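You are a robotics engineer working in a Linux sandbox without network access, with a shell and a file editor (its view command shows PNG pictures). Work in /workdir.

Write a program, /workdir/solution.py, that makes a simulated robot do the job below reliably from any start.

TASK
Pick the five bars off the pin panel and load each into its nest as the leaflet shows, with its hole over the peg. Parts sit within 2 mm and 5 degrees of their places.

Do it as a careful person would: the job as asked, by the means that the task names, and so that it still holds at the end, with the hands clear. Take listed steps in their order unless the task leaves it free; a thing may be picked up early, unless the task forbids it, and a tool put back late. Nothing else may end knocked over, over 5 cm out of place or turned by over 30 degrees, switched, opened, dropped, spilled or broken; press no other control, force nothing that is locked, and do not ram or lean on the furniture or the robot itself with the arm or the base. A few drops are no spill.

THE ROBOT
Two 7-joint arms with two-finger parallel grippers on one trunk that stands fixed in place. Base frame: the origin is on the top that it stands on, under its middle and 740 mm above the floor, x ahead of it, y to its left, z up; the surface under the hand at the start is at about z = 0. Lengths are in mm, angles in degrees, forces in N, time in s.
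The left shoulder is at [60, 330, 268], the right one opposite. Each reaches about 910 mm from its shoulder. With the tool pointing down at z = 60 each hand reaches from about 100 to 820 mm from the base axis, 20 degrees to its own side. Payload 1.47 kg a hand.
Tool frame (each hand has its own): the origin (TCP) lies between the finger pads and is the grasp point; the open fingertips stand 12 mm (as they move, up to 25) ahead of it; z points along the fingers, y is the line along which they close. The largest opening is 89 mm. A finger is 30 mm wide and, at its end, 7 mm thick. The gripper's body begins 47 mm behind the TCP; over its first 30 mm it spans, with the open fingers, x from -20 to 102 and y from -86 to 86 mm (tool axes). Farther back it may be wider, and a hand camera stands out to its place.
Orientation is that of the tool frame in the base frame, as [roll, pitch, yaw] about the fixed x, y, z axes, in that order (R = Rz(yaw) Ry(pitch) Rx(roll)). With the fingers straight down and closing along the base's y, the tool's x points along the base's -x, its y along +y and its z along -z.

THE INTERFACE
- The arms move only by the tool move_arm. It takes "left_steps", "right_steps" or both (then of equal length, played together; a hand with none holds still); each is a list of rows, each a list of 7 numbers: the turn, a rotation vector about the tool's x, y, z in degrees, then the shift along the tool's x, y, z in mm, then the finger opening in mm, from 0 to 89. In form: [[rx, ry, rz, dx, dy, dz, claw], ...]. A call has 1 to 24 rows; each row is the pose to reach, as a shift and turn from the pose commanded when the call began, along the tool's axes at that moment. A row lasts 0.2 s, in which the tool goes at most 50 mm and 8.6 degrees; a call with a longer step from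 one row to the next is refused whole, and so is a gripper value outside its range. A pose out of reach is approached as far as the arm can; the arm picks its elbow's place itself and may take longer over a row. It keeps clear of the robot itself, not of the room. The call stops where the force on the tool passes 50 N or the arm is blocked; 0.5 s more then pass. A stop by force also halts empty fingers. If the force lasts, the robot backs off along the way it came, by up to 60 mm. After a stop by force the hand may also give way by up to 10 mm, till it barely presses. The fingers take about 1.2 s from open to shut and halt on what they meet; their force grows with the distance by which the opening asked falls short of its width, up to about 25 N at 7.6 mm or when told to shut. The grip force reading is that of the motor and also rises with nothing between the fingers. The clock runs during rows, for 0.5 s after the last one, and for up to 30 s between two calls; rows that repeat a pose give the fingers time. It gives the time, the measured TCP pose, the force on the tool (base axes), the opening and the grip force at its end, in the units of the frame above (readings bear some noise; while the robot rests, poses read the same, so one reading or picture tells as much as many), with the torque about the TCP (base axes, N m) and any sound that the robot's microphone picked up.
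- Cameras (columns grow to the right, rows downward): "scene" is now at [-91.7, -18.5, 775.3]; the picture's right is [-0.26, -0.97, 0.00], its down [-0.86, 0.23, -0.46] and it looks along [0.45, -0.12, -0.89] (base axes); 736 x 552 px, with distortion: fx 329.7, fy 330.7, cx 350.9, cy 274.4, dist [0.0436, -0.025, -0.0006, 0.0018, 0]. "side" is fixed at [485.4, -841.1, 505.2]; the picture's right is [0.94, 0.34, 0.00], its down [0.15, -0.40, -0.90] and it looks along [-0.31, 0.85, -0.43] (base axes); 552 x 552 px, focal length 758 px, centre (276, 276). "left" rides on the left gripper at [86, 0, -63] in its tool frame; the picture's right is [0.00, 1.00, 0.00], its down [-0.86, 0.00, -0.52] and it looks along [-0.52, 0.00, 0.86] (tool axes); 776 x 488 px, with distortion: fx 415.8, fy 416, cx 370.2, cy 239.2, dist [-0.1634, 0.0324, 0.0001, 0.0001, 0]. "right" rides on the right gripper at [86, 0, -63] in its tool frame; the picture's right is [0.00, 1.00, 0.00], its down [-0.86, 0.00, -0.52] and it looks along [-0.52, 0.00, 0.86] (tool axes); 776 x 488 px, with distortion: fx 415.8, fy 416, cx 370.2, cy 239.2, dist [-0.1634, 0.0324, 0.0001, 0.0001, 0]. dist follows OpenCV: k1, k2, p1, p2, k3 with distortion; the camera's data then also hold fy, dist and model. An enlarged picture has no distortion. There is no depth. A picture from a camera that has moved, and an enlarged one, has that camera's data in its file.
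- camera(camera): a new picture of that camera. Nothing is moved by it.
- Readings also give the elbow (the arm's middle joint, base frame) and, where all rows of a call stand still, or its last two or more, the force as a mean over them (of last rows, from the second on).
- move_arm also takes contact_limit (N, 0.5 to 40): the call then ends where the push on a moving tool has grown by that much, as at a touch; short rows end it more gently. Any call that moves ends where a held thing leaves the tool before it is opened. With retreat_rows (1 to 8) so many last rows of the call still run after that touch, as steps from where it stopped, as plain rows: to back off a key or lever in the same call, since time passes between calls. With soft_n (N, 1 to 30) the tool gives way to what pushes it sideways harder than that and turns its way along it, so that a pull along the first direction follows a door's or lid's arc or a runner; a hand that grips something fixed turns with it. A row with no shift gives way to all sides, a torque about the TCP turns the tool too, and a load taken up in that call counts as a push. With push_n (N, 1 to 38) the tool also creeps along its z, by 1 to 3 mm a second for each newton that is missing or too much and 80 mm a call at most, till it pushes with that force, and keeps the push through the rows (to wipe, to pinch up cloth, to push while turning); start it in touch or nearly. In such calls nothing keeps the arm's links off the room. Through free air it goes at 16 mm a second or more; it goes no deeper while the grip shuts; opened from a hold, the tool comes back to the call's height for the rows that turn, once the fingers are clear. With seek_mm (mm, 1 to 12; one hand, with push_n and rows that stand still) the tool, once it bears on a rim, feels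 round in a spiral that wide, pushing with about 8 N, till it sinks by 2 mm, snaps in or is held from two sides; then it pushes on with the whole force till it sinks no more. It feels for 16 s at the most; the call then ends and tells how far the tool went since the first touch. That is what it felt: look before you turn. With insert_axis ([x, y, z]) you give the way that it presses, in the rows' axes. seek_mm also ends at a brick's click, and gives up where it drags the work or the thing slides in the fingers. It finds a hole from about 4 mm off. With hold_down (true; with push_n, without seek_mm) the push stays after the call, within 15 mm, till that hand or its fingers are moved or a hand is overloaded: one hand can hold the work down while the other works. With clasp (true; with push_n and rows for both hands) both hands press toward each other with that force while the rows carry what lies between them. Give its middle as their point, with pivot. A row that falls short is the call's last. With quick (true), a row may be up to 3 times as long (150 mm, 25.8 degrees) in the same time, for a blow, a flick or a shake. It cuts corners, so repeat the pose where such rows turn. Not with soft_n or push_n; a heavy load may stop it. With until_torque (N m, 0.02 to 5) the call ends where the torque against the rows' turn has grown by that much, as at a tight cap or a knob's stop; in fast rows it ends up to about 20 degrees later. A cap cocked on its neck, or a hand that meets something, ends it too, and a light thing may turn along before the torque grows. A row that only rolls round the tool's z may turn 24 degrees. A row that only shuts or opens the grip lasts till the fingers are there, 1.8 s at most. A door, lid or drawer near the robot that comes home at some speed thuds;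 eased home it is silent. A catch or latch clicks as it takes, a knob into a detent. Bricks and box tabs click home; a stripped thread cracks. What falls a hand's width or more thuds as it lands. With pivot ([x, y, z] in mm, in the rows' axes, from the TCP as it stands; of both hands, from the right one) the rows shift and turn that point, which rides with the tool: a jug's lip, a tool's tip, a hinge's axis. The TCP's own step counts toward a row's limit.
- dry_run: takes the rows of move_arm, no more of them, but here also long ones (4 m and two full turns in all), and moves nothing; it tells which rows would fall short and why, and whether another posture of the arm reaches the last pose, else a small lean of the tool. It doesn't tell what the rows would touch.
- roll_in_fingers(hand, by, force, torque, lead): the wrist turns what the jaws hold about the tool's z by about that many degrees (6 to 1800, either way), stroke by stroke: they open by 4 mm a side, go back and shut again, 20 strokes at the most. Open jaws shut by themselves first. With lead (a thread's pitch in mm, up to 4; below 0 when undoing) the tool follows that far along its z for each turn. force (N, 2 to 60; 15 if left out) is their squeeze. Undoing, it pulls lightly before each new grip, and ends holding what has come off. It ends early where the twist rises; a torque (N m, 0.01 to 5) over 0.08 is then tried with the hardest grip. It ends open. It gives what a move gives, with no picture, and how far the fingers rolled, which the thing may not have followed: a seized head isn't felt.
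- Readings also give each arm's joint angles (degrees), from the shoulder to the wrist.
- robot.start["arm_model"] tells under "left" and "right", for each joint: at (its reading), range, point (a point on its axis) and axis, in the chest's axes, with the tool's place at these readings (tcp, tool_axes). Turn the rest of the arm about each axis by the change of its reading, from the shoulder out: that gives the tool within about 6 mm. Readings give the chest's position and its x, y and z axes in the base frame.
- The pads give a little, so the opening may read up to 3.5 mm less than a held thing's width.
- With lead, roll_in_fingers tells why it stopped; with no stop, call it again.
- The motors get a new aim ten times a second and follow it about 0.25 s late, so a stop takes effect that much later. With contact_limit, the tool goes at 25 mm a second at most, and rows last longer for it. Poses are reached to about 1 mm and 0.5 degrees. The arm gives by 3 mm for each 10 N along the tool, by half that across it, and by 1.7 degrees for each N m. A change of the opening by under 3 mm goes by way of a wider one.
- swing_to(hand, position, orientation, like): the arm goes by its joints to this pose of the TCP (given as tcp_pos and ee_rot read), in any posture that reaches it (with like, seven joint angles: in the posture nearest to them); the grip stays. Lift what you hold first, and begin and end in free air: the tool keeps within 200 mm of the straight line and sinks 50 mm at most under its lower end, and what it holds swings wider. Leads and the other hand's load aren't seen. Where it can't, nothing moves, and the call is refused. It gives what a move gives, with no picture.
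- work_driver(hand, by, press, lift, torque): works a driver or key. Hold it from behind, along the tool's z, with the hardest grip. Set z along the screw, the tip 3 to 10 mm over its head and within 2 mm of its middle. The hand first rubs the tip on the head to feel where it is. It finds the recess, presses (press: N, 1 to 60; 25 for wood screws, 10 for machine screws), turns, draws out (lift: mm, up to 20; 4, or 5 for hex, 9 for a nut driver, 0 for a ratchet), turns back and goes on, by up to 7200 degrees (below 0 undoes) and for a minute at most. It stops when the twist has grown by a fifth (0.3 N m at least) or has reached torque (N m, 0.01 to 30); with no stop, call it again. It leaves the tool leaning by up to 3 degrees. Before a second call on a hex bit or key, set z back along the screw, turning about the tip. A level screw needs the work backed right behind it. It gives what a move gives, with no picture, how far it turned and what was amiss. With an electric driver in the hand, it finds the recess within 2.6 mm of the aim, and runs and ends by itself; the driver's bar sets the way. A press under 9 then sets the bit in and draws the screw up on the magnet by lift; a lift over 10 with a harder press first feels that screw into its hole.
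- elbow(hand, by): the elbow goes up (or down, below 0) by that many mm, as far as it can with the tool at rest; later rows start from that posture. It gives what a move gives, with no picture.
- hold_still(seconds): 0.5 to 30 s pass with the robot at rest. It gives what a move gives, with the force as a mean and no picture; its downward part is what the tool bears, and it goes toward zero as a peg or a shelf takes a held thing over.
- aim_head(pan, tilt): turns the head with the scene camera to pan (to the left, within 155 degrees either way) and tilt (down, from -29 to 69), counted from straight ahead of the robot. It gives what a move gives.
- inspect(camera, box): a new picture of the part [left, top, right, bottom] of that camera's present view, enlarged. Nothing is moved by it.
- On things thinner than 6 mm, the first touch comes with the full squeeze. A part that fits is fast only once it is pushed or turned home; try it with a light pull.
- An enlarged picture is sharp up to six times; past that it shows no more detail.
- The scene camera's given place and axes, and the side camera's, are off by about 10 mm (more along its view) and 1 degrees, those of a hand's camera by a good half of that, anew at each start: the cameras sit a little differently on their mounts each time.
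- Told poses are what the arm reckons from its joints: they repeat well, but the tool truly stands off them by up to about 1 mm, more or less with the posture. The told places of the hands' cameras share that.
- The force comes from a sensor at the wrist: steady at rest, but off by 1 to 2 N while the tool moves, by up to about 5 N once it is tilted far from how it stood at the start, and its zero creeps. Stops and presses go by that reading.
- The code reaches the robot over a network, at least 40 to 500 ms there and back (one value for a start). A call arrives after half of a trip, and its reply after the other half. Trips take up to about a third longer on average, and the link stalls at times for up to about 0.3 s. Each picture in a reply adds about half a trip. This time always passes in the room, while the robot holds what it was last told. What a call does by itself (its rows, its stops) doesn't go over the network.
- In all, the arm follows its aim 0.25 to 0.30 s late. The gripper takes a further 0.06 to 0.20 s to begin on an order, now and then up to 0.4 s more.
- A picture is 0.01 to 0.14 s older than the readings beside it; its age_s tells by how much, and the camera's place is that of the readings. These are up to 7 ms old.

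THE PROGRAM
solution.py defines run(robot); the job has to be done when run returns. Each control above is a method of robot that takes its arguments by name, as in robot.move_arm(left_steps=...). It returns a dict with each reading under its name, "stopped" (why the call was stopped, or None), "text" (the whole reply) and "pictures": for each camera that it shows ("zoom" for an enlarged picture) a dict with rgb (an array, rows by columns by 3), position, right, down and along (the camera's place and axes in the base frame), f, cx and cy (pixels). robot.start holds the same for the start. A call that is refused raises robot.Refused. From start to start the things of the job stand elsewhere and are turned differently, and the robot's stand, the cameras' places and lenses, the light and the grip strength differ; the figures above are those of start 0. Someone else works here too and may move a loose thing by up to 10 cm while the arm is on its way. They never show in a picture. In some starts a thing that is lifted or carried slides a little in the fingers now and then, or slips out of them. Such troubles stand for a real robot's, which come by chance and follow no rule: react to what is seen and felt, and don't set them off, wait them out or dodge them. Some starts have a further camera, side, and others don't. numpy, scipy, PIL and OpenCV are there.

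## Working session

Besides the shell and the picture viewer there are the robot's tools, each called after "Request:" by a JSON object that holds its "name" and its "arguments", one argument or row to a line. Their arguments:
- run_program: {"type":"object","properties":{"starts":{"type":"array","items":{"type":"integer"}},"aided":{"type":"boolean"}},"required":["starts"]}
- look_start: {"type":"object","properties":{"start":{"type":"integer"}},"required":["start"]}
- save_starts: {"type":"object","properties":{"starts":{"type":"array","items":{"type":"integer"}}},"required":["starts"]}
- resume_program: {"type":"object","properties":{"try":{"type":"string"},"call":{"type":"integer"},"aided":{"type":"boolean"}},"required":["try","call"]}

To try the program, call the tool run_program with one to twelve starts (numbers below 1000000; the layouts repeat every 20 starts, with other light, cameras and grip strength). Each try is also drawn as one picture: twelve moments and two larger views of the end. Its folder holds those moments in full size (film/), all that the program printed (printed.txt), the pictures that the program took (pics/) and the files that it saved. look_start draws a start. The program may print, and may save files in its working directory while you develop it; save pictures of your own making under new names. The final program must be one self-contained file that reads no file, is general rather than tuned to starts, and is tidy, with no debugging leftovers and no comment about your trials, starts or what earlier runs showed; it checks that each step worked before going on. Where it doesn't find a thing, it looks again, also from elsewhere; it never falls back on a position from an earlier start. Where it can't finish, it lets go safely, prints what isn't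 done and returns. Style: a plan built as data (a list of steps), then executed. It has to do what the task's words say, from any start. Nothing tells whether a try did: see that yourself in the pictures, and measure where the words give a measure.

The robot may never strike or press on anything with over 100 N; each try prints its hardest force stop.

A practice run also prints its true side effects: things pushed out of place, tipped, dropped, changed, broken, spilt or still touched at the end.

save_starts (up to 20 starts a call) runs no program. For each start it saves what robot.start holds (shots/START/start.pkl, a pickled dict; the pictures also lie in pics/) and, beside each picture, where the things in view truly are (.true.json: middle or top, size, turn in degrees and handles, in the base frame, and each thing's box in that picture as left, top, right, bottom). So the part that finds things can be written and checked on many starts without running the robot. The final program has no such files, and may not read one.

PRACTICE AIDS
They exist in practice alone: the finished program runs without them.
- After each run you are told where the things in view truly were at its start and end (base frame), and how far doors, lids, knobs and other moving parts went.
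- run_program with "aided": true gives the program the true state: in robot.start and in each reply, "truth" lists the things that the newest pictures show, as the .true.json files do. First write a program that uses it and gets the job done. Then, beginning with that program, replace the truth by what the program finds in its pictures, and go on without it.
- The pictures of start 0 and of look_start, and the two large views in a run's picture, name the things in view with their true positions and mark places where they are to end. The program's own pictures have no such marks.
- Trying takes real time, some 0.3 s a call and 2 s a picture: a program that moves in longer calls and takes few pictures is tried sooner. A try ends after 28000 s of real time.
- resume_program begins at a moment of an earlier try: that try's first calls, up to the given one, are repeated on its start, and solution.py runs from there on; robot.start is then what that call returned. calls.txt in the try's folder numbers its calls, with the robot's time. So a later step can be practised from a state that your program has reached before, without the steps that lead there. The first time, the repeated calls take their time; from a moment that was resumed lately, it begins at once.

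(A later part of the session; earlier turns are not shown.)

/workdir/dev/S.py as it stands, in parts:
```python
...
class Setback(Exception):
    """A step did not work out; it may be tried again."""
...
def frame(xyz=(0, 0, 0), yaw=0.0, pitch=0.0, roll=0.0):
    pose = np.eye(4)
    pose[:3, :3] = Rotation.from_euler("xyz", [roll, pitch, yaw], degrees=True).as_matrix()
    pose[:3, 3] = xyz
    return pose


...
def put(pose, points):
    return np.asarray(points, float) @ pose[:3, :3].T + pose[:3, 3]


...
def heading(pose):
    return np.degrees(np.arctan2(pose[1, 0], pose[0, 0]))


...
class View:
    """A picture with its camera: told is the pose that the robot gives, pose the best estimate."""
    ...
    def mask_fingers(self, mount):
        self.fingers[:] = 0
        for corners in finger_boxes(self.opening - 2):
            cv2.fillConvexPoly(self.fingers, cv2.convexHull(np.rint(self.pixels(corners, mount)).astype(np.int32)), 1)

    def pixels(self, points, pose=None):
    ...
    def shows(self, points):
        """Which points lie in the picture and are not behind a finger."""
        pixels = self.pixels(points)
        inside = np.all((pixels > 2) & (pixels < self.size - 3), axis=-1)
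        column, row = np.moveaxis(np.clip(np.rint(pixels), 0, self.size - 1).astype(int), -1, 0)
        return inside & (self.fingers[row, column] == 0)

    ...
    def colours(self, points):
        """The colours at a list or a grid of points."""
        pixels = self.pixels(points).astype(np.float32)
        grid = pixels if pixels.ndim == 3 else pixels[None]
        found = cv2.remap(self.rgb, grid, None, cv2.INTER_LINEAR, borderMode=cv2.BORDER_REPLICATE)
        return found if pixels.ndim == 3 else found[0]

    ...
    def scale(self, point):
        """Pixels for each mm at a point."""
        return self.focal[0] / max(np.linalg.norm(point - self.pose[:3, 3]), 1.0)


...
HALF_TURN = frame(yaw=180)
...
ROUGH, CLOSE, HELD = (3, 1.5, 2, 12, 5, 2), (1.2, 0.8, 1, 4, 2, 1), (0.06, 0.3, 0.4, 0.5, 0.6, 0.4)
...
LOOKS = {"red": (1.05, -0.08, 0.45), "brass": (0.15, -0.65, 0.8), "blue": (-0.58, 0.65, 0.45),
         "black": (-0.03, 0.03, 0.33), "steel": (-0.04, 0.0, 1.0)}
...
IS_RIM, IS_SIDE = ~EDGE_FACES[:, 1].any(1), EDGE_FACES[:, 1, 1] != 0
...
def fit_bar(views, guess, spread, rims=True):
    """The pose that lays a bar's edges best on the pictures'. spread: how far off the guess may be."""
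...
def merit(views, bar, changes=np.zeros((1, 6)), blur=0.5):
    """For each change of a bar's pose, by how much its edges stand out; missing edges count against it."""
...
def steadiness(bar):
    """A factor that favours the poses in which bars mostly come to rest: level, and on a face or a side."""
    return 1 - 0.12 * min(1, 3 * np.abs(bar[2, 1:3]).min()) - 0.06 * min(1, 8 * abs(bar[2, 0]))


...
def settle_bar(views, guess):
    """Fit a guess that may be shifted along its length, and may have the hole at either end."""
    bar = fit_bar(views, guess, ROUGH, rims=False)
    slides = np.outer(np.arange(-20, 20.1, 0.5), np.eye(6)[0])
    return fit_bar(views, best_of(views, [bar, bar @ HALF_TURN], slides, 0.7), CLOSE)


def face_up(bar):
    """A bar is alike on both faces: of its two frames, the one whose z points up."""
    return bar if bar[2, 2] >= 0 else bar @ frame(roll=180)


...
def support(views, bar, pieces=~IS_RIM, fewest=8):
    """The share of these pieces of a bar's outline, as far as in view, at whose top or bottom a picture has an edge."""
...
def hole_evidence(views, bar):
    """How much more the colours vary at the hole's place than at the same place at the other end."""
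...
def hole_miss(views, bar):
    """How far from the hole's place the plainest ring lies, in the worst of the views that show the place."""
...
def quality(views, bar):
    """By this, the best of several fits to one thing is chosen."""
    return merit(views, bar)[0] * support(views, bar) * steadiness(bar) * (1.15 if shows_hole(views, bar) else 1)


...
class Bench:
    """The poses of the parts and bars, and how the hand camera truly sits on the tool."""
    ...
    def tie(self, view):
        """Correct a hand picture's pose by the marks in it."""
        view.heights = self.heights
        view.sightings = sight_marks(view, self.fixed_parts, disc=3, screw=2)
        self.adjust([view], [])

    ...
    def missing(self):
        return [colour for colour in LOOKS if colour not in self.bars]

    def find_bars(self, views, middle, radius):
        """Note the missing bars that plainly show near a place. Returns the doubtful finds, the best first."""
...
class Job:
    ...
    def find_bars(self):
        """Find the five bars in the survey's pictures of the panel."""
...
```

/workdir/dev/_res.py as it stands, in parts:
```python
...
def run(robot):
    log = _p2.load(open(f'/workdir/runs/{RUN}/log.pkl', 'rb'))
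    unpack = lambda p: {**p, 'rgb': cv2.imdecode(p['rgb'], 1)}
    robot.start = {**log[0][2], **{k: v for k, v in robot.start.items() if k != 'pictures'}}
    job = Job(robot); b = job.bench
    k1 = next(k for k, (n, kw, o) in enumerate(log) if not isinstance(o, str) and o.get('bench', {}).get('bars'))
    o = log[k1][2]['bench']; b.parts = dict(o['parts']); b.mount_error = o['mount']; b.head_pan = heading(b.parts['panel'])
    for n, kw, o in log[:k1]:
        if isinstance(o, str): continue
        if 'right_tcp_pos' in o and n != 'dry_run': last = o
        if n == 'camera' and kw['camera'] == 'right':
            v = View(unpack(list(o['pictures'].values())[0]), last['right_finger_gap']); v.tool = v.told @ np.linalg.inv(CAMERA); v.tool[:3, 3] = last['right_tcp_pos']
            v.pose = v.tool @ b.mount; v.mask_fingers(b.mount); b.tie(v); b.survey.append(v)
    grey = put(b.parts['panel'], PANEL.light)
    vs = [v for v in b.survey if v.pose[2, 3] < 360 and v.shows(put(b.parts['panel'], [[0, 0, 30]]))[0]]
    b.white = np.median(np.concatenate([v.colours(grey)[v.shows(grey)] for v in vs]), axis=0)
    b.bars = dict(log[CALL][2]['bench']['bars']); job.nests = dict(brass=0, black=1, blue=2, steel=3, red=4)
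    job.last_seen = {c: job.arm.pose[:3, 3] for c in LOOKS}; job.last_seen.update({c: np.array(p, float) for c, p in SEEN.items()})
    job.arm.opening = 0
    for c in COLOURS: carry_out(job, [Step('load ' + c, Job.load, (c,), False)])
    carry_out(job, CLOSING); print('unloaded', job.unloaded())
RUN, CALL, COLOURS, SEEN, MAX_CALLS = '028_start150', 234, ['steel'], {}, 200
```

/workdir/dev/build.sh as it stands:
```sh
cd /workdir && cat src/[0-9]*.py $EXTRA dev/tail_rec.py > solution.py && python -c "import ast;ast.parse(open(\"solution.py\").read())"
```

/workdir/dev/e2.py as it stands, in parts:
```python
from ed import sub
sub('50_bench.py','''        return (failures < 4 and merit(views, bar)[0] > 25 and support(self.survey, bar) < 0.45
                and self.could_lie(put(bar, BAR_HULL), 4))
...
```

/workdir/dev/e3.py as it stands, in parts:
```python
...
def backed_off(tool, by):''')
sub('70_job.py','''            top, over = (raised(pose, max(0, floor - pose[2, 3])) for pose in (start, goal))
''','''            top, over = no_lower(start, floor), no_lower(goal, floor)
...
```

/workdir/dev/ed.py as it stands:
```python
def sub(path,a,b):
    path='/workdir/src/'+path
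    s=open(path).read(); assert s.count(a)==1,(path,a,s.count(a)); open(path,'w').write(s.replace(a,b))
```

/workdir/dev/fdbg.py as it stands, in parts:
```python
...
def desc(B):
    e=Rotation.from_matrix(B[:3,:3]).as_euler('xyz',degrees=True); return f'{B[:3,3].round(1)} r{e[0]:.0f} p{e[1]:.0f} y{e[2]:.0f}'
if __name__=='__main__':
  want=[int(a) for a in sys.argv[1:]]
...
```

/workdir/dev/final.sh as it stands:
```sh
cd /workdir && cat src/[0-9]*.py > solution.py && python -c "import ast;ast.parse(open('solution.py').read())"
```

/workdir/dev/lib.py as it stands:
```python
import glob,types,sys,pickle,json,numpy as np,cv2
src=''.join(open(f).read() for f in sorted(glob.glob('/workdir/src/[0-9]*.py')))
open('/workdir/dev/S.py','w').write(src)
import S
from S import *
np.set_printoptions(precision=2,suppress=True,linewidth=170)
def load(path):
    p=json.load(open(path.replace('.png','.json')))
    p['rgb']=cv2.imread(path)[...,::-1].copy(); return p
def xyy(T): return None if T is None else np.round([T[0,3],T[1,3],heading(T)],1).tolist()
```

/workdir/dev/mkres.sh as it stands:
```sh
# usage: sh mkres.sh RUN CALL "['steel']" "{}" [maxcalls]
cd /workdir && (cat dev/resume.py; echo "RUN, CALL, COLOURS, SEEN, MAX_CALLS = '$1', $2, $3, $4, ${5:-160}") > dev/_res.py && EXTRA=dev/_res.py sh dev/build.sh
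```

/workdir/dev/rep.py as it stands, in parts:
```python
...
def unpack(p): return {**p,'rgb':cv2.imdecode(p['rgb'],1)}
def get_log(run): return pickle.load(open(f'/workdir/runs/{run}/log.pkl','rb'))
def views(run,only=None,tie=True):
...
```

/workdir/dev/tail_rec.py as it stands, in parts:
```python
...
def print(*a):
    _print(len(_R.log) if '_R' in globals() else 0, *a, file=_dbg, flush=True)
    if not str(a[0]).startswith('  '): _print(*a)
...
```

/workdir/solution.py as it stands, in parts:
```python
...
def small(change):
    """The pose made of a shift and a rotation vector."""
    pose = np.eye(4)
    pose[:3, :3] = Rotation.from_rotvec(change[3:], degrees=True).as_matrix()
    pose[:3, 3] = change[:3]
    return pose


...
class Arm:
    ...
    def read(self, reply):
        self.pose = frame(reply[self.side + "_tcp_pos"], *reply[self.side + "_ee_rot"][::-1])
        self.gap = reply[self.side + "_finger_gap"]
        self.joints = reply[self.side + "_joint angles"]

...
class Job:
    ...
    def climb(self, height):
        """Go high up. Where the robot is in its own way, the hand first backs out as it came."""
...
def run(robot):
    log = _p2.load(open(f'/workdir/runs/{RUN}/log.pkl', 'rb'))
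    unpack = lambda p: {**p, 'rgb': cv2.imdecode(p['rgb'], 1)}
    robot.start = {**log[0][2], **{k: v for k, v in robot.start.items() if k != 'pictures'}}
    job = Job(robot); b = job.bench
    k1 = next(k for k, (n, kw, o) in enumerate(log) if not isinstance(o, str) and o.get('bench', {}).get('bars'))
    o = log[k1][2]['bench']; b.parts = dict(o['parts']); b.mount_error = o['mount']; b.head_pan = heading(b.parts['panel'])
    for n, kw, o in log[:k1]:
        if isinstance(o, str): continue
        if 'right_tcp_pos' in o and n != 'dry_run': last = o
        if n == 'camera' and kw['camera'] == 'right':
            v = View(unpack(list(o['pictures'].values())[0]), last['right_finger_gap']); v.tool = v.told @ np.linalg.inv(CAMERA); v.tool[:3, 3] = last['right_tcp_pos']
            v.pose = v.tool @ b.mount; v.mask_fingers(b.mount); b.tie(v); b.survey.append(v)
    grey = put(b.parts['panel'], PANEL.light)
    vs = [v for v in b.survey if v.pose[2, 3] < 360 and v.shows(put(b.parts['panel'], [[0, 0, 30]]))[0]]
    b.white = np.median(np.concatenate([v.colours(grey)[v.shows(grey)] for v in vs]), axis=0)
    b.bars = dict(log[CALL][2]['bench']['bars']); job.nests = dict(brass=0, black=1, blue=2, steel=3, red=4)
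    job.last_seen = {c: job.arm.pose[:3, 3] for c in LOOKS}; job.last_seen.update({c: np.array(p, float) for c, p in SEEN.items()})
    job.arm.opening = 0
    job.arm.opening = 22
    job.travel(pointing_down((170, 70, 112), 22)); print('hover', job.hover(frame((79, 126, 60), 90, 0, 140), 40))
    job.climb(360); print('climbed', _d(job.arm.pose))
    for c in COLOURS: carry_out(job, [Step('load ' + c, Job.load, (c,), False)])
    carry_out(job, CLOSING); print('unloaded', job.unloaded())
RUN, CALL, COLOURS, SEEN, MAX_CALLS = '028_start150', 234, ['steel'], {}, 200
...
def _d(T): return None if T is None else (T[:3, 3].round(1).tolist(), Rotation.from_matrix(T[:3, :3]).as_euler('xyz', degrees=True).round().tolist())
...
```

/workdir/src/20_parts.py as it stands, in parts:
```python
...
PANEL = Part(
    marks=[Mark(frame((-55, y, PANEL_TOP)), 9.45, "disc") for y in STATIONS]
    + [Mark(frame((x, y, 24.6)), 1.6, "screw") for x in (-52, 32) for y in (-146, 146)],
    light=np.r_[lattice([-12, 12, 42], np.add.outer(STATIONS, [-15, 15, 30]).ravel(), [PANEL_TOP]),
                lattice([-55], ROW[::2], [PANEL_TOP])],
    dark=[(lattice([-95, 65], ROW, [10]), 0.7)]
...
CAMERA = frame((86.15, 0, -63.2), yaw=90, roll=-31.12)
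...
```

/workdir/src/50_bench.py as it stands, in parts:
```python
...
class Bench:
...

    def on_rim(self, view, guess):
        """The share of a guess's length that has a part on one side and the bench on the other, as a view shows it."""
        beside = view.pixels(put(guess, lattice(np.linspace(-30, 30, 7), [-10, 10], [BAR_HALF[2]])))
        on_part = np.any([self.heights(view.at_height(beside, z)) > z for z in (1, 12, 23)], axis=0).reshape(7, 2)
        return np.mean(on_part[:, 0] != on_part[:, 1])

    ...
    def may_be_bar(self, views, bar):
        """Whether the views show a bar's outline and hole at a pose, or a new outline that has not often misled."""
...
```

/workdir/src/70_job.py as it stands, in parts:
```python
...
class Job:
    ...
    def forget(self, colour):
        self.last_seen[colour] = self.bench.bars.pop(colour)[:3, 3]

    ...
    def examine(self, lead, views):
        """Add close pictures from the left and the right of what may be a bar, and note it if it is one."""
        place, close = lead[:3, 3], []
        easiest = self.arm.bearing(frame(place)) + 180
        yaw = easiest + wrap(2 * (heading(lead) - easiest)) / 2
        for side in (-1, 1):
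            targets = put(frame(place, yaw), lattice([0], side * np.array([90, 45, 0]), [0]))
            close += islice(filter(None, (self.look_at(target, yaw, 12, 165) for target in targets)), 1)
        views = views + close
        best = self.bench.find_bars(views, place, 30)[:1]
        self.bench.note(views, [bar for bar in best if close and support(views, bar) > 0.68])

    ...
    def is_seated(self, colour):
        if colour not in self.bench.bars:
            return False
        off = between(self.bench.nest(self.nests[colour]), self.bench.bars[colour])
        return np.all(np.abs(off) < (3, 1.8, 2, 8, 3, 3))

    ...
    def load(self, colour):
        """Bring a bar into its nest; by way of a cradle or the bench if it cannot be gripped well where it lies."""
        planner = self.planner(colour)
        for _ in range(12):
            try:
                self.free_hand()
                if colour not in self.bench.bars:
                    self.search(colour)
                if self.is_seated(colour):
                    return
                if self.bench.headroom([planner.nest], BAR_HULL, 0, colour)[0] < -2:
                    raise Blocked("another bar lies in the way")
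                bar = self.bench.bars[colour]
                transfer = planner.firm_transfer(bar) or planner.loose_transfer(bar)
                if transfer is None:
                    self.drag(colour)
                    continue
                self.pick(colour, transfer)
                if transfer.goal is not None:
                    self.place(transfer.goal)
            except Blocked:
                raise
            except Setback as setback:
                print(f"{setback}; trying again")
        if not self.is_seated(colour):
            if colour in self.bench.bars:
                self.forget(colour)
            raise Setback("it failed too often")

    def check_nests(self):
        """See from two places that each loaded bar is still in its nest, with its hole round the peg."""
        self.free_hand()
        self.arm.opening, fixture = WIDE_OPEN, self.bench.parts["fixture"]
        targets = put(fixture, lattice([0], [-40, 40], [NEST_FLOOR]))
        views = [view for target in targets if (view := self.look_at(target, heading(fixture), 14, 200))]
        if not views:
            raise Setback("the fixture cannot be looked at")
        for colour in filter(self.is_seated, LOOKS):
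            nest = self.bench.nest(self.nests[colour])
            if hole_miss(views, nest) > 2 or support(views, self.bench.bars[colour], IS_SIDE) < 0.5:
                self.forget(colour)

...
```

```bash
cd /workdir/dev; cat > t63.py <<'EOF'
from lib import *
from fdbg import desc
import warnings,time; warnings.simplefilter('ignore')
unpack = lambda p: {**p, 'rgb': cv2.imdecode(p['rgb'], 1)}
def setup(run,call):
    log=pickle.load(open(f'/workdir/runs/{run}/log.pkl','rb')); b=Bench()
    k1 = next(k for k, (n, kw, o) in enumerate(log) if not isinstance(o, str) and o.get('bench', {}).get('bars'))
    o = log[k1][2]['bench']; b.parts = dict(o['parts']); b.mount_error = o['mount']; b.head_pan = heading(b.parts['panel'])
    b.survey=[view(b,log,k) for k,(n,kw,o) in enumerate(log[:k1]) if n=='camera' and kw['camera']=='right']
    grey = put(b.parts['panel'], PANEL.light)
    vs = [v for v in b.survey if v.pose[2, 3] < 360 and v.shows(put(b.parts['panel'], [[0, 0, 30]]))[0]]
    b.white = np.median(np.concatenate([v.colours(grey)[v.shows(grey)] for v in vs]), axis=0)
    b.bars = dict(log[call][2]['bench']['bars']); return b,log
def view(b,log,k):
    last=next(o for n,kw,o in log[k::-1] if not isinstance(o,str) and 'right_tcp_pos' in o and n!='dry_run')
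    v = View(unpack(list(log[k][2]['pictures'].values())[0]), last['right_finger_gap']); v.tool = v.told @ np.linalg.inv(CAMERA); v.tool[:3, 3] = last['right_tcp_pos']
    v.pose = v.tool @ b.mount; v.mask_fingers(b.mount); b.tie(v); return v
if __name__=='__main__':
    b,_=setup('028_start150',234); log=pickle.load(open('/workdir/runs/031_start150/log.pkl','rb'))
    V={k:view(b,log,k) for k in (19,23,27,31,38,43,50)}
    T=frame((184.5,76.6,30.5),-147,0,-90); W=frame((184.6,75.8,29.5),33,0,35)
    vs=[V[k] for k in (19,23,27,31)]
    T=fit_bar(vs,T,CLOSE)
    for name,B in (('true',T),('true-half',T@HALF_TURN),('wrong',W)):
        print(name,desc(B),'q %.1f m %.1f s %.2f st %.2f hole %.2f'%(quality(vs,B),merit(vs,B)[0],support(vs,B),steadiness(B),hole_evidence(vs,B)),[(k,round(merit([v],B)[0],1),round(support([v],B),2)) for k,v in V.items()])
    st=b.starts
    def spy(views,v,g):
        r=st(views,v,g); print('  guess',desc(g),'->',[desc(x) for x in r]); return r
    b.starts=spy
    for ks in ((19,23,27,31),(19,23,27,31,38),(38,43)):
        vs=[V[k] for k in ks]; r=b.find_bars(vs,np.array([184.8,73.5,30.9]),30); print(ks,[(desc(B),round(quality(vs,B),1)) for B in r],b.missing())
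    tiles=[]
    for k,v in V.items():
        c=v.pixels(T[None,:3,3])[0]; s=int(50*v.scale(T[:3,3])); M=np.array([[160/s,0,160-c[0]*160/s],[0,160/s,160-c[1]*160/s]])
        tiles.append(cv2.warpAffine(v.rgb,M,(320,320),flags=cv2.INTER_CUBIC))
    tiles.append(0*tiles[0]); cv2.imwrite('../pics/a.png',np.vstack([np.hstack(tiles[:4]),np.hstack(tiles[4:])])[...,::-1])
EOF
python t63.py
```

```text
true [184.5  76.5  29.8] r-88 p-0 y-147 q 98.7 m 99.2 s 0.88 st 0.98 hole 0.86 [(19, np.float64(24.9), np.float64(0.97)), (23, np.float64(19.0), np.float64(1.0)), (27, np.float64(27.0), np.float64(0.99)), (31, np.float64(28.3), np.float64(0.63)), (38, np.float64(27.5), np.float64(0.68)), (43, np.float64(26.1), np.float64(0.65)), (50, np.float64(29.2), np.float64(0.74))]
true-half [184.5  76.5  29.8] r88 p0 y33 q 78.2 m 90.3 s 0.88 st 0.98 hole -0.86 [(19, np.float64(21.6), np.float64(0.97)), (23, np.float64(19.0), np.float64(1.0)), (27, np.float64(23.9), np.float64(0.99)), (31, np.float64(25.9), np.float64(0.63)), (38, np.float64(25.1), np.float64(0.68)), (43, np.float64(23.3), np.float64(0.65)), (50, np.float64(27.5), np.float64(0.74))]
wrong [184.6  75.8  29.5] r35 p0 y33 q 50.3 m 78.2 s 0.73 st 0.88 hole -0.29 [(19, np.float64(17.9), np.float64(0.8)), (23, np.float64(21.1), np.float64(0.66)), (27, np.float64(16.8), np.float64(0.8)), (31, np.float64(22.3), np.float64(0.67)), (38, np.float64(18.2), np.float64(0.73)), (43, np.float64(15.8), np.float64(0.61)), (50, np.float64(22.9), np.float64(0.67))]
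  guess [190.   72.2  33. ] r0 p0 y32 -> ['[186.   75.7  27.4] r90 p0 y32', '[186.9  74.1  26.5] r0 p0 y32', '[188.3  74.2  32.4] r45 p0 y32', '[186.9  74.1  26.5] r135 p0 y32']
  guess [178.3  80.    7. ] r0 p0 y36 -> ['[187.   74.5  25.5] r0 p0 y36', '[183.9  72.8  28.9] r135 p0 y36', '[186.   75.9  26.4] r45 p0 y36', '[187.   74.5  25.5] r90 p0 y36']
  guess [171.8  86.5   7. ] r0 p0 y32 -> ['[186.7  80.2  27. ] r45 p0 y32', '[182.1  78.9  24.5] r0 p0 y32', '[181.5  81.   29. ] r90 p0 y32', '[182.4  79.5  28. ] r135 p-8 y27']
  guess [175.7  69.6   7. ] r0 p0 y32 -> ['[188.4  76.3  23.1] r0 p0 y32', '[186.5  75.4  28.1] r135 p0 y32', '[184.4  78.8  27.9] r45 p0 y32', '[185.5  77.1  28. ] r90 p0 y32']
  guess [175.7  70.9  33. ] r0 p0 y32 -> ['[184.5  76.1  29. ] r90 p0 y32', '[182.6  77.1  26.4] r45 p0 y32', '[185.6  74.4  29.1] r0 p0 y32', '[185.6  74.4  29.1] r135 p0 y32']
  guess [164.   61.8   7. ] r0 p0 y32 -> ['[168.1  63.3  25.6] r0 p0 y32', '[169.   64.   28.1] r135 p0 y32', '[181.5  74.2  28. ] r45 p0 y32', '[167.9  65.7  28. ] r90 p0 y32']
  guess [186.1  77.4  33. ] r0 p0 y32 -> ['[184.9  76.4  29. ] r90 p0 y32', '[187.9  75.6  24.1] r0 p0 y32', '[186.5  79.6  26.4] r45 p0 y32', '[188.6  76.2  26.6] r135 p0 y32']
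  guess [184.8  83.9  33. ] r0 p0 y32 -> ['[180.4  80.9  28.1] r90 p0 y32', '[183.8  80.1  23.1] r0 p0 y32', '[184.8  80.1  26.5] r45 p0 y32', '[183.8  83.1  28.1] r135 p0 y32']
  guess [205.6  81.3  33. ] r0 p0 y28 -> ['[193.6  74.1  26.5] r90 p0 y28', '[196.8  78.4  28.8] r135 p0 y28', '[196.8  78.4  28.8] r0 p0 y28', '[193.7  74.4  28.6] r45 p10 y27']
  guess [182.2  82.6  33. ] r0 p0 y32 -> ['[181.5  82.   28.1] r90 p0 y32', '[181.7  79.3  23.1] r0 p0 y32', '[186.9  79.7  27.4] r45 p0 y32', '[181.5  82.   28.1] r135 p0 y32']
  guess [183.5  68.3   7. ] r0 p0 y32 -> ['[182.7  79.3  22.1] r0 p0 y32', '[184.6  77.7  26.4] r45 p0 y32', '[182.7  82.2  27.1] r90 p0 y32', '[182.7  82.2  27.1] r135 p0 y32']
  guess [186.1  69.6   7. ] r0 p0 y36 -> ['[184.   79.6  22.2] r0 p0 y36', '[180.4  79.9  27.2] r45 p0 y36', '[180.4  79.9  27.2] r90 p0 y36', '[180.4  79.9  27.2] r135 p0 y36']
  guess [208.2  85.2   7. ] r0 p0 y32 -> ['[200.7  89.1  26.4] r45 p0 y32', '[196.3  88.5  25.5] r90 p0 y32', '[199.9  89.3  23. ] r0 p0 y32', '[199.5  91.9  28. ] r135 p0 y32']
  guess [170.5  91.7  33. ] r0 p0 y76 -> ['[176.6  83.8  41.1] r90 p-27 y56', '[179.   90.1  45.8] r45 p-27 y56', '[176.6  83.8  41.1] r-0 p-27 y56', '[169.3  87.2  36.4] r135 p-17 y64']
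(19, 23, 27, 31) [('[184.7  76.1  29.5] r35 p0 y33', np.float64(55.0))] ['steel']
  guess [190.   72.2  33. ] r0 p0 y32 -> ['[188.1  73.4  29. ] r90 p0 y32', '[183.8  72.8  29.9] r0 p0 y32', '[185.   72.   32.4] r45 p0 y32', '[186.9  74.1  26.5] r135 p0 y32']
  guess [178.3  80.    7. ] r0 p0 y36 -> ['[187.   74.5  25.5] r0 p0 y36', '[188.2  73.7  28. ] r135 p0 y36', '[186.   75.9  26.4] r45 p0 y36', '[187.   74.5  25.5] r90 p0 y36']
  guess [171.8  86.5   7. ] r0 p0 y32 -> ['[186.7  80.2  27. ] r45 p0 y32', '[182.1  78.9  24.5] r0 p0 y32', '[181.5  81.   29. ] r90 p0 y32', '[184.9  83.1  29. ] r135 p0 y32']
  guess [175.7  69.6   7. ] r0 p0 y32 -> ['[184.7  76.5  25.5] r0 p0 y32', '[186.5  75.4  28.1] r135 p0 y32', '[184.4  78.8  27.9] r45 p0 y32', '[185.5  77.1  28. ] r90 p0 y32']
  guess [183.5  69.6  33. ] r0 p0 y32 -> ['[189.1  72.   28.5] r90 p0 y32', '[183.6  73.2  29.5] r0 p0 y32', '[185.3  72.7  26.5] r135 p0 y32', '[185.6  72.9  34.5] r45 p0 y32']
  guess [175.7  70.9  33. ] r0 p0 y32 -> ['[184.5  76.1  29. ] r90 p0 y32', '[185.6  74.4  29.1] r0 p0 y32', '[182.6  77.1  26.4] r45 p0 y32', '[185.6  74.4  29.1] r135 p0 y32']
  guess [164.   61.8   7. ] r0 p0 y32 -> ['[181.5  74.2  28. ] r0 p0 y32', '[182.5  72.5  28.1] r135 p0 y32', '[181.5  74.2  28. ] r45 p0 y32', '[167.9  65.7  28. ] r90 p0 y32']
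  guess [186.1  77.4  33. ] r0 p0 y32 -> ['[184.9  76.4  29. ] r90 p0 y32', '[187.9  75.6  24.1] r0 p0 y32', '[186.5  79.6  26.4] r45 p0 y32', '[184.2  75.8  26.5] r135 p0 y32']
  guess [191.3  81.3   7. ] r0 p0 y32 -> ['[185.7  75.4  23.5] r0 p0 y32', '[185.   74.2  26. ] r45 p0 y32', '[184.3  73.   28.5] r135 p0 y32', '[186.   72.5  25.5] r90 p0 y32']
  guess [162.7  87.8  33. ] r0 p0 y76 -> ['[157.   64.1  49.6] r45 p-35 y76', '[157.3  65.7  47.1] r0 p-35 y76', '[157.   64.1  49.6] r135 p-35 y76', '[160.   68.3  42.2] r90 p-21 y76']
  guess [184.8  83.9  33. ] r0 p0 y32 -> ['[180.4  80.9  28.1] r90 p0 y32', '[183.8  80.1  23.1] r0 p0 y32', '[181.4  77.9  26.5] r45 p0 y32', '[183.8  83.1  28.1] r135 p0 y32']
  guess [205.6  81.3  33. ] r0 p0 y28 -> ['[193.6  74.1  26.5] r90 p0 y28', '[196.8  78.4  28.8] r135 p0 y28', '[196.8  78.4  28.8] r0 p0 y28', '[193.7  74.4  28.6] r45 p10 y27']
  guess [182.2  82.6  33. ] r0 p0 y32 -> ['[181.5  82.   28.1] r90 p0 y32', '[181.7  79.3  23.1] r0 p0 y32', '[186.9  79.7  27.4] r45 p0 y32', '[181.5  82.   28.1] r135 p0 y32']
  guess [183.5  68.3   7. ] r0 p0 y32 -> ['[182.7  79.3  22.1] r0 p0 y32', '[184.6  77.7  26.4] r45 p0 y32', '[183.7  79.2  25.5] r90 p0 y32', '[182.7  82.2  27.1] r135 p0 y32']
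  guess [186.1  69.6   7. ] r0 p0 y36 -> ['[184.   79.6  22.2] r0 p0 y36', '[185.9  78.   26.3] r45 p0 y36', '[180.4  79.9  27.2] r135 p0 y36', '[184.9  79.4  25.5] r90 p0 y36']
  guess [208.2  85.2   7. ] r0 p0 y32 -> ['[200.7  89.1  26.4] r45 p0 y32', '[199.5  91.9  28. ] r135 p0 y32', '[199.5  91.9  28. ] r90 p0 y32', '[199.9  89.3  23. ] r0 p0 y32']
  guess [170.5  91.7  33. ] r0 p0 y76 -> ['[176.6  83.8  41.1] r90 p-27 y56', '[174.8  76.9  44.5] r-0 p-36 y47', '[175.4  87.5  45.1] r45 p-27 y56', '[172.1  81.4  39. ] r135 p0 y76']
(19, 23, 27, 31, 38) [('[184.5  76.5  29.8] r-88 p-0 y-147', np.float64(118.5))] ['steel']
  guess [183.5  69.6  33. ] r0 p0 y32 -> ['[185.3  72.7  26.5] r90 p0 y32', '[184.3  74.3  27. ] r0 p0 y32', '[185.3  72.7  26.5] r135 p0 y32', '[184.3  74.3  27. ] r45 p0 y32']
  guess [183.5  69.6  33. ] r0 p0 y32 -> ['[185.   71.8  29. ] r90 p0 y32', '[184.9  74.8  27. ] r0 p0 y32', '[185.9  73.1  26.5] r135 p0 y32', '[184.9  74.8  27. ] r45 p0 y32']
  guess [191.3  81.3   7. ] r0 p0 y32 -> ['[185.3  71.4  28. ] r135 p0 y32', '[184.3  73.   28.5] r0 p0 y32', '[184.3  73.   28.5] r45 p0 y32', '[186.   72.5  25.5] r90 p0 y32']
  guess [192.6  82.6   7. ] r0 p0 y32 -> ['[183.9  73.   28.5] r0 p0 y32', '[185.   71.4  28. ] r135 p0 y32', '[183.9  73.   28.5] r45 p0 y32', '[185.9  72.7  25.5] r90 p0 y32']
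  guess [162.7  87.8  33. ] r0 p0 y76 -> ['[164.9  88.2  31.5] r135 p0 y76', '[163.4  82.2  41.5] r45 p0 y76', '[159.3  65.2  47.1] r0 p-35 y76', '[161.   72.2  50. ] r90 p26 y76']
  guess [162.7  87.8  33. ] r0 p0 y76 -> ['[162.8  81.6  41.6] r45 p0 y76', '[165.   88.3  31.6] r135 p0 y76', '[165.1  96.1  26.5] r0 p0 y76', '[163.4  82.9  35. ] r90 p14 y75']
  guess [205.6  93.   33. ] r0 p0 y36 -> ['[184.   68.5  51.8] r90 p-34 y26', '[193.9  80.1  38.5] r135 p0 y36', '[192.5  79.6  37. ] r0 p-19 y31', '[199.7  86.   33.5] r45 p0 y36']
  guess [171.8  98.2   7. ] r0 p0 y64 -> ['[164.7  74.5  27.8] r45 p0 y64', '[173.5  92.5  27.8] r135 p0 y64', '[175.2  96.1  27.8] r0 p0 y64', '[175.2  96.1  27.8] r90 p0 y64']
  guess [164.   94.3   7. ] r0 p0 y68 -> ['[167.7  93.2  27.8] r135 p0 y68', '[167.7  93.2  27.8] r45 p0 y68', '[164.6  85.7  27.3] r0 p8 y69', '[158.7  70.9  27.8] r90 p0 y68']
  guess [154.9  73.5   7. ] r0 p0 y76 -> ['[154.1  63.   28. ] r45 p0 y76', '[153.8  61.5  23. ] r0 p0 y76', '[149.3  60.1  28. ] r135 p0 y76', '[155.4  68.   25.5] r90 p0 y76']
  guess [192.6  44.9  33. ] r0 p0 y88 -> ['[188.9  41.8  41.5] r0 p23 y78', '[186.5  47.3  42.6] r90 p23 y78', '[186.8  40.   46.5] r135 p16 y81', '[187.1  41.9  40.7] r45 p8 y85']
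  guess [173.1  98.2   7. ] r0 p0 y64 -> ['[171.5  87.7  27.9] r135 p0 y64', '[175.1  94.9  27.9] r0 p0 y64', '[171.5  87.7  27.9] r45 p0 y64', '[175.1  94.9  27.9] r90 p0 y64']
(38, 43) [('[183.7  74.8  30.8] r-78 p-2 y-147', np.float64(37.4))] ['steel'][ WARN:0@107.991] global loadsave.cpp:1063 imwrite_ Unsupported depth image for selected encoder is fallbacked to CV_8U.
```

View /workdir/pics/a.png

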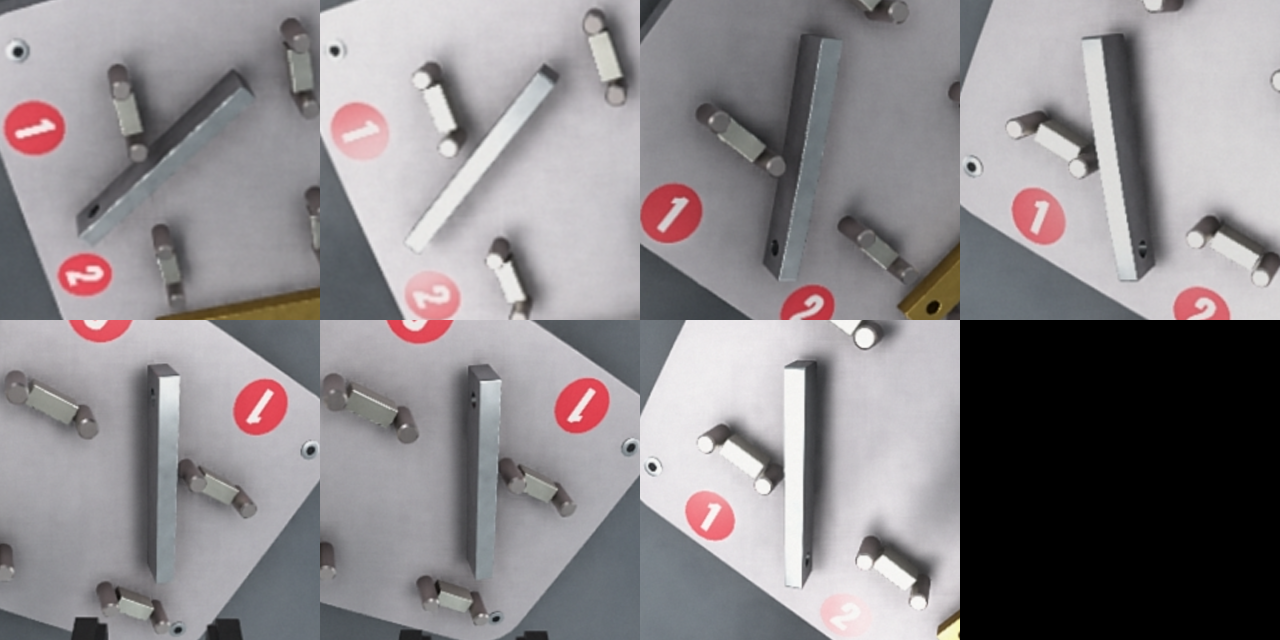

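```bash
cd /workdir/dev; cat > e6.py <<'EOF'
from ed import sub
sub('50_bench.py','''    def on_rim(self, view, guess):''','''    def reconsidered(self, views, bar):
        """The best of a doubtful find and of the fits that begin at its place with each roll."""
        unrolled = frame(bar[:3, 3], heading(bar), -np.degrees(np.arcsin(bar[2, 0])))
        fits = [face_up(settle_bar(views, unrolled @ frame(roll=roll))) for roll in range(0, 180, 30)]
        return max([bar] + [fit for fit in fits if self.may_be_bar(views, fit)], key=lambda fit: quality(views, fit))

    def on_rim(self, view, guess):''')
sub('70_job.py','''        best = self.bench.find_bars(views, place, 30)[:1]
''','''        best = [self.bench.reconsidered(views, bar) for bar in self.bench.find_bars(views, place, 30)[:1]]
''')
sub('70_job.py','''            if colour in self.bench.bars:
                self.forget(colour)
            raise Setback("it failed too often")
''','''            raise Setback("it failed too often")
''')
sub('70_job.py','''"""See from two places that each loaded bar is still in its nest, with its hole round the peg."""''','''"""See from two places which bars are in their nests, hole round peg. The others have to be found afresh."""''')
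sub('70_job.py','''        for colour in filter(self.is_seated, LOOKS):
            nest = self.bench.nest(self.nests[colour])
            if hole_miss(views, nest) > 2 or support(views, self.bench.bars[colour], IS_SIDE) < 0.5:
''','''        for colour, bar in list(self.bench.bars.items()):
            nest = self.bench.nest(self.nests[colour])
            if not self.is_seated(colour) or hole_miss(views, nest) > 2 or support(views, bar, IS_SIDE) < 0.5:
''')
EOF
python e6.py; cat > t64.py <<'EOF'
from t63 import *
b,_=setup('028_start150',234)
for run,ks in (('031_start150',(19,23,27,31)),('029_start150',(4,8,12,16))):
    log=pickle.load(open(f'/workdir/runs/{run}/log.pkl','rb')); vs=[view(b,log,k) for k in ks]
    r=b.find_bars(vs,np.array([184.8,73.5,30.9]),30); t=time.time(); B=b.reconsidered(vs,r[0]); print(desc(r[0]),'->',desc(B),quality(vs,B),time.time()-t)
EOF
python t64.py; awk 'length>120{print FILENAME": "FNR}' ../src/*.py
```

```text
[184.7  76.1  29.5] r35 p0 y33 -> [184.6  76.5  29.7] r-88 p-0 y-147 99.16805572266111 5.370229005813599
[184.5  76.7  30. ] r-90 p0 y-147 -> [184.5  76.7  30. ] r-90 p0 y-147 92.52499673397045 7.688403606414795
```

```bash
cd /workdir/dev; sh mkres.sh 028_start150 234 "['steel']" "{'steel':(98,135,6)}" 200; cd ..; python - <<'EOF'
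s=open('solution.py').read()
s=s.replace("    for c in COLOURS: carry_out","""    job.arm.opening = 22
    L = _p2.load(open('/workdir/runs/029_start150/log.pkl', 'rb')); o = L[78][2]; P = frame(o['right_tcp_pos'], *o['right_ee_rot'][::-1])
    job.trail = [P @ small(np.r_[r[3:6], r[:3]]) for r in L[80][1]['right_steps']]
    job.climb(360); print('climbed', _d(job.arm.pose))
    for c in COLOURS: carry_out""")
open('solution.py','w').write(s)
EOF
```

```text
(no output)
```

Request:
{"name": "resume_program", "arguments": {
  "try": "029_start150",
  "call": 321
}}

```text
start 150: the program ran to its end; ended at 830 s after 128 calls; force stops 0; side effects: none; picture: runs/032_start150/film.png
truly, at the start (base frame, mm): drilled brass bar middle [203.0, 0.0, 27.0], turned 86.0 degrees; drilled black bar middle [205.0, 95.0, 34.0], turned -90.0 degrees; drilled blue bar middle [198.0, -120.0, 27.0], turned -82.0 degrees; drilled steel bar middle [192.0, 55.0, 27.0], turned 85.0 degrees; drilled red bar middle [190.0, -50.0, 27.0], turned 92.0 degrees; leaflet middle [411.0, -251.0, 133.0], turned -103.0 degrees
truly, at the end (base frame, mm): drilled brass bar middle [203.0, 0.0, 27.0], turned 86.0 degrees; drilled black bar middle [208.0, -315.0, 49.0], turned -90.0 degrees; drilled blue bar middle [207.0, -375.0, 49.0], turned -90.0 degrees; drilled steel bar middle [208.0, -435.0, 49.0], turned 90.0 degrees; drilled red bar middle [208.0, -495.0, 49.0], turned -90.0 degrees; leaflet middle [411.0, -251.0, 133.0], turned -103.0 degrees
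climbed ([113.0, 94.8, 359.5], [162.0, -0.0, 53.0])
the steel bar has left the fingers; trying again
unloaded ['brass']
```

```bash
cd /workdir; sed -n 110,200p src/30_view.py; sh dev/final.sh; python -m pyflakes solution.py 2>&1 | head; wc solution.py; grep -n "open(\|pickle\|truth\|debug" solution.py; cp -r src dev/src_033
```

```text
def guess_part(view, spots, part):
    """Scored rough poses of a part: its red discs vote, and its light and dark areas judge."""
    discs = np.array([mark.pose[:3, 3] for mark in part.marks if mark.kind == "disc"])
    seen = np.array([view.at_height(spots, z) for z in discs[:, 2]])[..., :2] @ [1, 1j]
    model = discs[:, :2] @ [1, 1j]
    pairings = {}
    for yaw in np.arange(-180, 180, 2.5):
        origins = seen - model[:, None] * np.exp(1j * np.radians(yaw))
        misses = np.abs(origins.reshape(-1, 1, 1) - origins)
        hits = misses.min(2) < 8
        for k in np.flatnonzero(hits.sum(1) >= max(3, 0.45 * len(discs))):
            rows = np.flatnonzero(hits[k])
            pairings[tuple(rows), tuple(misses[k].argmin(1)[rows])] = None
    for rows, columns in pairings:
        a, b = model[list(rows)], seen[rows, columns]
        turn = np.angle(np.sum((b - b.mean()) * np.conj(a - a.mean())))
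        origin = b.mean() - a.mean() * np.exp(1j * turn)
        pose = frame((origin.real, origin.imag, 0), np.degrees(turn))
        areas = [(put(pose, points), level) for points, level in [(part.light, 0.7)] + part.dark]
        blues = [(view.colours(points)[view.shows(points), 2], level) for points, level in areas]
        if len(blues[0][0]) < 12 or sum(len(blue) > 3 for blue, _ in blues) < 3:
            continue
        white = np.percentile(blues[0][0], 70)
        light, *dark = [np.clip((blue / white - level) / 0.25 + 0.5, 0, 1).mean()
                        for blue, level in blues if len(blue) > 3]
        likeness = light - (np.mean(dark) + max(dark)) / 2
        miss = np.abs(a * np.exp(1j * turn) + origin - b).mean()
        if likeness > 0.35:
            yield likeness + 0.5 * len(rows) / len(discs) - 0.03 * miss, pose


def find_parts(view):
    """Rough poses of the parts in a picture. Where two claim one place, the better likeness has it."""
    spots = red_spots(view)
    if len(spots) < 3:
        return {}
    guesses = [(score, name, pose) for name, part in PARTS.items() for score, pose in guess_part(view, spots, part)]
    found = {}
    for _, name, pose in sorted(guesses, key=lambda guess: -guess[0]):
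        if is_new(name, pose, found):
            found[name] = pose
    return found


def is_new(name, pose, found):
    """Whether a part is not among those found, and claims none of their discs."""
    def discs(name, pose):
        return np.array([(pose @ mark.pose)[:2, 3] for mark in PARTS[name].marks if mark.kind == "disc"])

    return name not in found and all(np.linalg.norm(discs(name, pose)[:, None] - discs(*other), axis=2).min() > 35
                                     for other in found.items())


def sight_mark(view, pose, mark, reach):
    """The pixel of a disc's or screw's middle, looked for within reach of its expected pose, or None."""
    if not view.shows(put(pose, lattice([-1, 1], [-1, 1], [0]) * mark.radius)).all():
        return None
    facing = pose[:3, 2] @ unit(view.pose[:3, 3] - pose[:3, 3])
    if facing < 0.35 or view.scale(pose[:3, 3]) * mark.radius < 1.7:
        return None
    step = mark.radius / 10
    outer = mark.radius * (1.25 if mark.kind == "disc" else 1.8)
    rgb = view.colours(plane(pose, outer + reach, outer + reach, step))
    image = redness(rgb) if mark.kind == "disc" else -rgb.mean(2)
    r = np.linalg.norm(plane(np.eye(4), outer, outer, step), axis=2)
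    template = np.clip((mark.radius - r) / (2 * step), -1, 1).astype(np.float32)
    used = ((r < outer) & ((r > 0.78 * mark.radius) | (mark.kind == "screw"))).astype(np.float32)
    match = np.nan_to_num(cv2.matchTemplate(image, template, cv2.TM_CCOEFF_NORMED, mask=used), posinf=0, neginf=0)
    row, column = np.unravel_index(match.argmax(), match.shape)
    if match[row, column] < 0.8 or not (0 < row < len(match) - 1 and 0 < column < len(match) - 1):
        return None
    offset = np.array([column + summit(*match[row, column - 1:column + 2]),
                       row + summit(*match[row - 1:row + 2, column])]) - (len(match) - 1) / 2
    return view.pixels(put(pose, np.r_[offset * step, 0]))


def sight_marks(view, parts, **reaches):
    """(part, point on it, pixel) of every mark that is found within the reach given for its kind."""
    sightings = [(name, mark.pose[:3, 3], sight_mark(view, pose @ mark.pose, mark, reaches[mark.kind]))
                 for name, pose in parts.items() for mark in PARTS[name].marks if mark.kind in reaches]
    return [sighting for sighting in sightings if sighting[2] is not None]


def summit(before, top, after):
    """Where the parabola through three neighbouring values peaks."""
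    return np.clip(0.5 * (before - after) / np.minimum(before - 2 * top + after, -1e-9), -0.5, 0.5)


python3.13: No module named pyflakes
 1817 11417 93612 solution.py
1140:def in_the_open(points):
1242:        spots = spots[in_the_open(spots) & (np.abs(np.linalg.norm((spots - self.arm.base)[:, :2], axis=1) - 410) < 110)]
1251:            fine = in_the_open(tools[:, :3, 3] - WRIST_BEHIND * tools[:, :3, 2])
```

Request:
{"name": "run_program", "arguments": {
  "starts": [170,161,171,173,166,162]
}}

```text
start 170: the program ran to its end; ended at 439 s after 313 calls; force stops 0; side effects: none; picture: runs/033_start170/film.png
truly, at the start (base frame, mm): drilled brass bar middle [203.0, 0.0, 27.0], turned 86.0 degrees; drilled black bar middle [205.0, 95.0, 34.0], turned -90.0 degrees; drilled blue bar middle [198.0, -120.0, 27.0], turned -82.0 degrees; drilled steel bar middle [192.0, 55.0, 27.0], turned 85.0 degrees; drilled red bar middle [190.0, -50.0, 27.0], turned 92.0 degrees; leaflet middle [411.0, -251.0, 133.0], turned -103.0 degrees
truly, at the end (base frame, mm): drilled brass bar middle [208.0, -255.0, 49.0], turned -90.0 degrees; drilled black bar middle [209.0, -315.0, 49.0], turned -90.0 degrees; drilled blue bar middle [208.0, -375.0, 49.0], turned -90.0 degrees; drilled steel bar middle [209.0, -435.0, 49.0], turned -90.0 degrees; drilled red bar middle [209.0, -496.0, 49.0], turned -90.0 degrees; leaflet middle [411.0, -251.0, 133.0], turned -103.0 degrees
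all five bars are in their nests

start 161: the program ran to its end; ended at 473 s after 287 calls; force stops 0; side effects: none; picture: runs/033_start161/film.png
truly, at the start (base frame, mm): drilled brass bar middle [161.0, -158.0, 34.0], turned 135.0 degrees; drilled black bar middle [102.0, -79.0, 27.0], turned -43.0 degrees; drilled blue bar middle [247.0, -240.0, 34.0], turned -45.0 degrees; drilled steel bar middle [120.0, -113.0, 34.0], turned 135.0 degrees; drilled red bar middle [222.0, -212.0, 27.0], turned 136.0 degrees; leaflet middle [427.0, -114.0, 133.0], turned -49.0 degrees
truly, at the end (base frame, mm): drilled brass bar middle [328.0, -316.0, 49.0], turned -45.0 degrees; drilled black bar middle [370.0, -359.0, 49.0], turned -45.0 degrees; drilled blue bar middle [412.0, -401.0, 49.0], turned -45.0 degrees; drilled steel bar middle [454.0, -444.0, 49.0], turned 135.0 degrees; drilled red bar middle [497.0, -486.0, 49.0], turned -45.0 degrees; leaflet middle [427.0, -114.0, 133.0], turned -49.0 degrees
the steel bar has left the fingers; trying again
the steel bar does not lie as it seemed; trying again
the steel bar does not lie as it seemed; trying again
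all five bars are in their nests

start 171: the program ran to its end; ended at 430 s after 301 calls; force stops 0; side effects: none; picture: runs/033_start171/film.png
truly, at the start (base frame, mm): drilled brass bar middle [215.0, 99.0, 27.0], turned 97.0 degrees; drilled black bar middle [192.0, 178.0, 27.0], turned -76.0 degrees; drilled blue bar middle [205.0, -45.0, 34.0], turned -90.0 degrees; drilled steel bar middle [205.0, 135.0, 34.0], turned 90.0 degrees; drilled red bar middle [191.0, -5.0, 27.0], turned 94.0 degrees; leaflet middle [465.0, -152.0, 133.0], turned -104.0 degrees
truly, at the end (base frame, mm): drilled brass bar middle [209.0, -155.0, 49.0], turned -90.0 degrees; drilled black bar middle [208.0, -215.0, 49.0], turned -90.0 degrees; drilled blue bar middle [208.0, -274.0, 49.0], turned -90.0 degrees; drilled steel bar middle [208.0, -335.0, 49.0], turned -90.0 degrees; drilled red bar middle [207.0, -395.0, 49.0], turned -90.0 degrees; leaflet middle [465.0, -152.0, 133.0], turned -104.0 degrees
all five bars are in their nests

start 173: the program ran to its end; ended at 138 s after 93 calls; force stops 0; side effects: none; picture: runs/033_start173/film.png
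truly, at the start (base frame, mm): drilled brass bar middle [198.0, -120.0, 34.0], turned 135.0 degrees; drilled black bar middle [113.0, -35.0, 34.0], turned -45.0 degrees; drilled blue bar middle [267.0, -190.0, 27.0], turned -44.0 degrees; drilled steel bar middle [161.0, -101.0, 27.0], turned 139.0 degrees; drilled red bar middle [240.0, -163.0, 34.0], turned 135.0 degrees; leaflet middle [436.0, -33.0, 133.0], turned -59.0 degrees
truly, at the end (base frame, mm): drilled brass bar middle [198.0, -120.0, 34.0], turned 135.0 degrees; drilled black bar middle [113.0, -35.0, 34.0], turned -45.0 degrees; drilled blue bar middle [267.0, -190.0, 27.0], turned -44.0 degrees; drilled steel bar middle [161.0, -101.0, 27.0], turned 139.0 degrees; drilled red bar middle [240.0, -163.0, 34.0], turned 135.0 degrees; leaflet middle [436.0, -33.0, 133.0], turned -59.0 degrees
could not measure the panel and the fixture: the marks on the panel and the fixture could not be confirmed
could not measure the panel and the fixture: the marks on the panel and the fixture could not be confirmed
could not measure the panel and the fixture: the marks on the panel and the fixture could not be confirmed
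NOT DONE: the red bar is not in its nest
NOT DONE: the brass bar is not in its nest
NOT DONE: the blue bar is not in its nest
NOT DONE: the black bar is not in its nest
NOT DONE: the steel bar is not in its nest

start 166: the program ran to its end; ended at 389 s after 263 calls; force stops 0; side effects: none; picture: runs/033_start166/film.png
truly, at the start (base frame, mm): drilled brass bar middle [193.0, -4.0, 27.0], turned 77.0 degrees; drilled black bar middle [190.0, 97.0, 33.0], turned -85.0 degrees; drilled blue bar middle [205.0, -145.0, 34.0], turned -90.0 degrees; drilled steel bar middle [205.0, 35.0, 34.0], turned 90.0 degrees; drilled red bar middle [213.0, -53.0, 27.0], turned 92.0 degrees; leaflet middle [500.0, -296.0, 133.0], turned -75.0 degrees
truly, at the end (base frame, mm): drilled brass bar middle [208.0, -255.0, 49.0], turned -90.0 degrees; drilled black bar middle [208.0, -315.0, 49.0], turned -90.0 degrees; drilled blue bar middle [208.0, -375.0, 49.0], turned -90.0 degrees; drilled steel bar middle [209.0, -435.0, 49.0], turned -90.0 degrees; drilled red bar middle [209.0, -495.0, 49.0], turned -90.0 degrees; leaflet middle [500.0, -296.0, 133.0], turned -75.0 degrees
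all five bars are in their nests

start 162: the program ran to its end; ended at 492 s after 330 calls; force stops 0; side effects: none; picture: runs/033_start162/film.png
truly, at the start (base frame, mm): drilled brass bar middle [170.0, -145.0, 32.0], turned 131.0 degrees; drilled black bar middle [110.0, -89.0, 27.0], turned -28.0 degrees; drilled blue bar middle [223.0, -234.0, 27.0], turned -43.0 degrees; drilled steel bar middle [144.0, -119.0, 27.0], turned 131.0 degrees; drilled red bar middle [205.0, -198.0, 34.0], turned 135.0 degrees; leaflet middle [437.0, -111.0, 133.0], turned -28.0 degrees
truly, at the end (base frame, mm): drilled brass bar middle [328.0, -316.0, 49.0], turned -45.0 degrees; drilled black bar middle [370.0, -359.0, 49.0], turned -45.0 degrees; drilled blue bar middle [412.0, -401.0, 49.0], turned -45.0 degrees; drilled steel bar middle [455.0, -443.0, 49.0], turned -45.0 degrees; drilled red bar middle [498.0, -486.0, 49.0], turned -45.0 degrees; leaflet middle [437.0, -111.0, 133.0], turned -28.0 degrees
all five bars are in their nests
```

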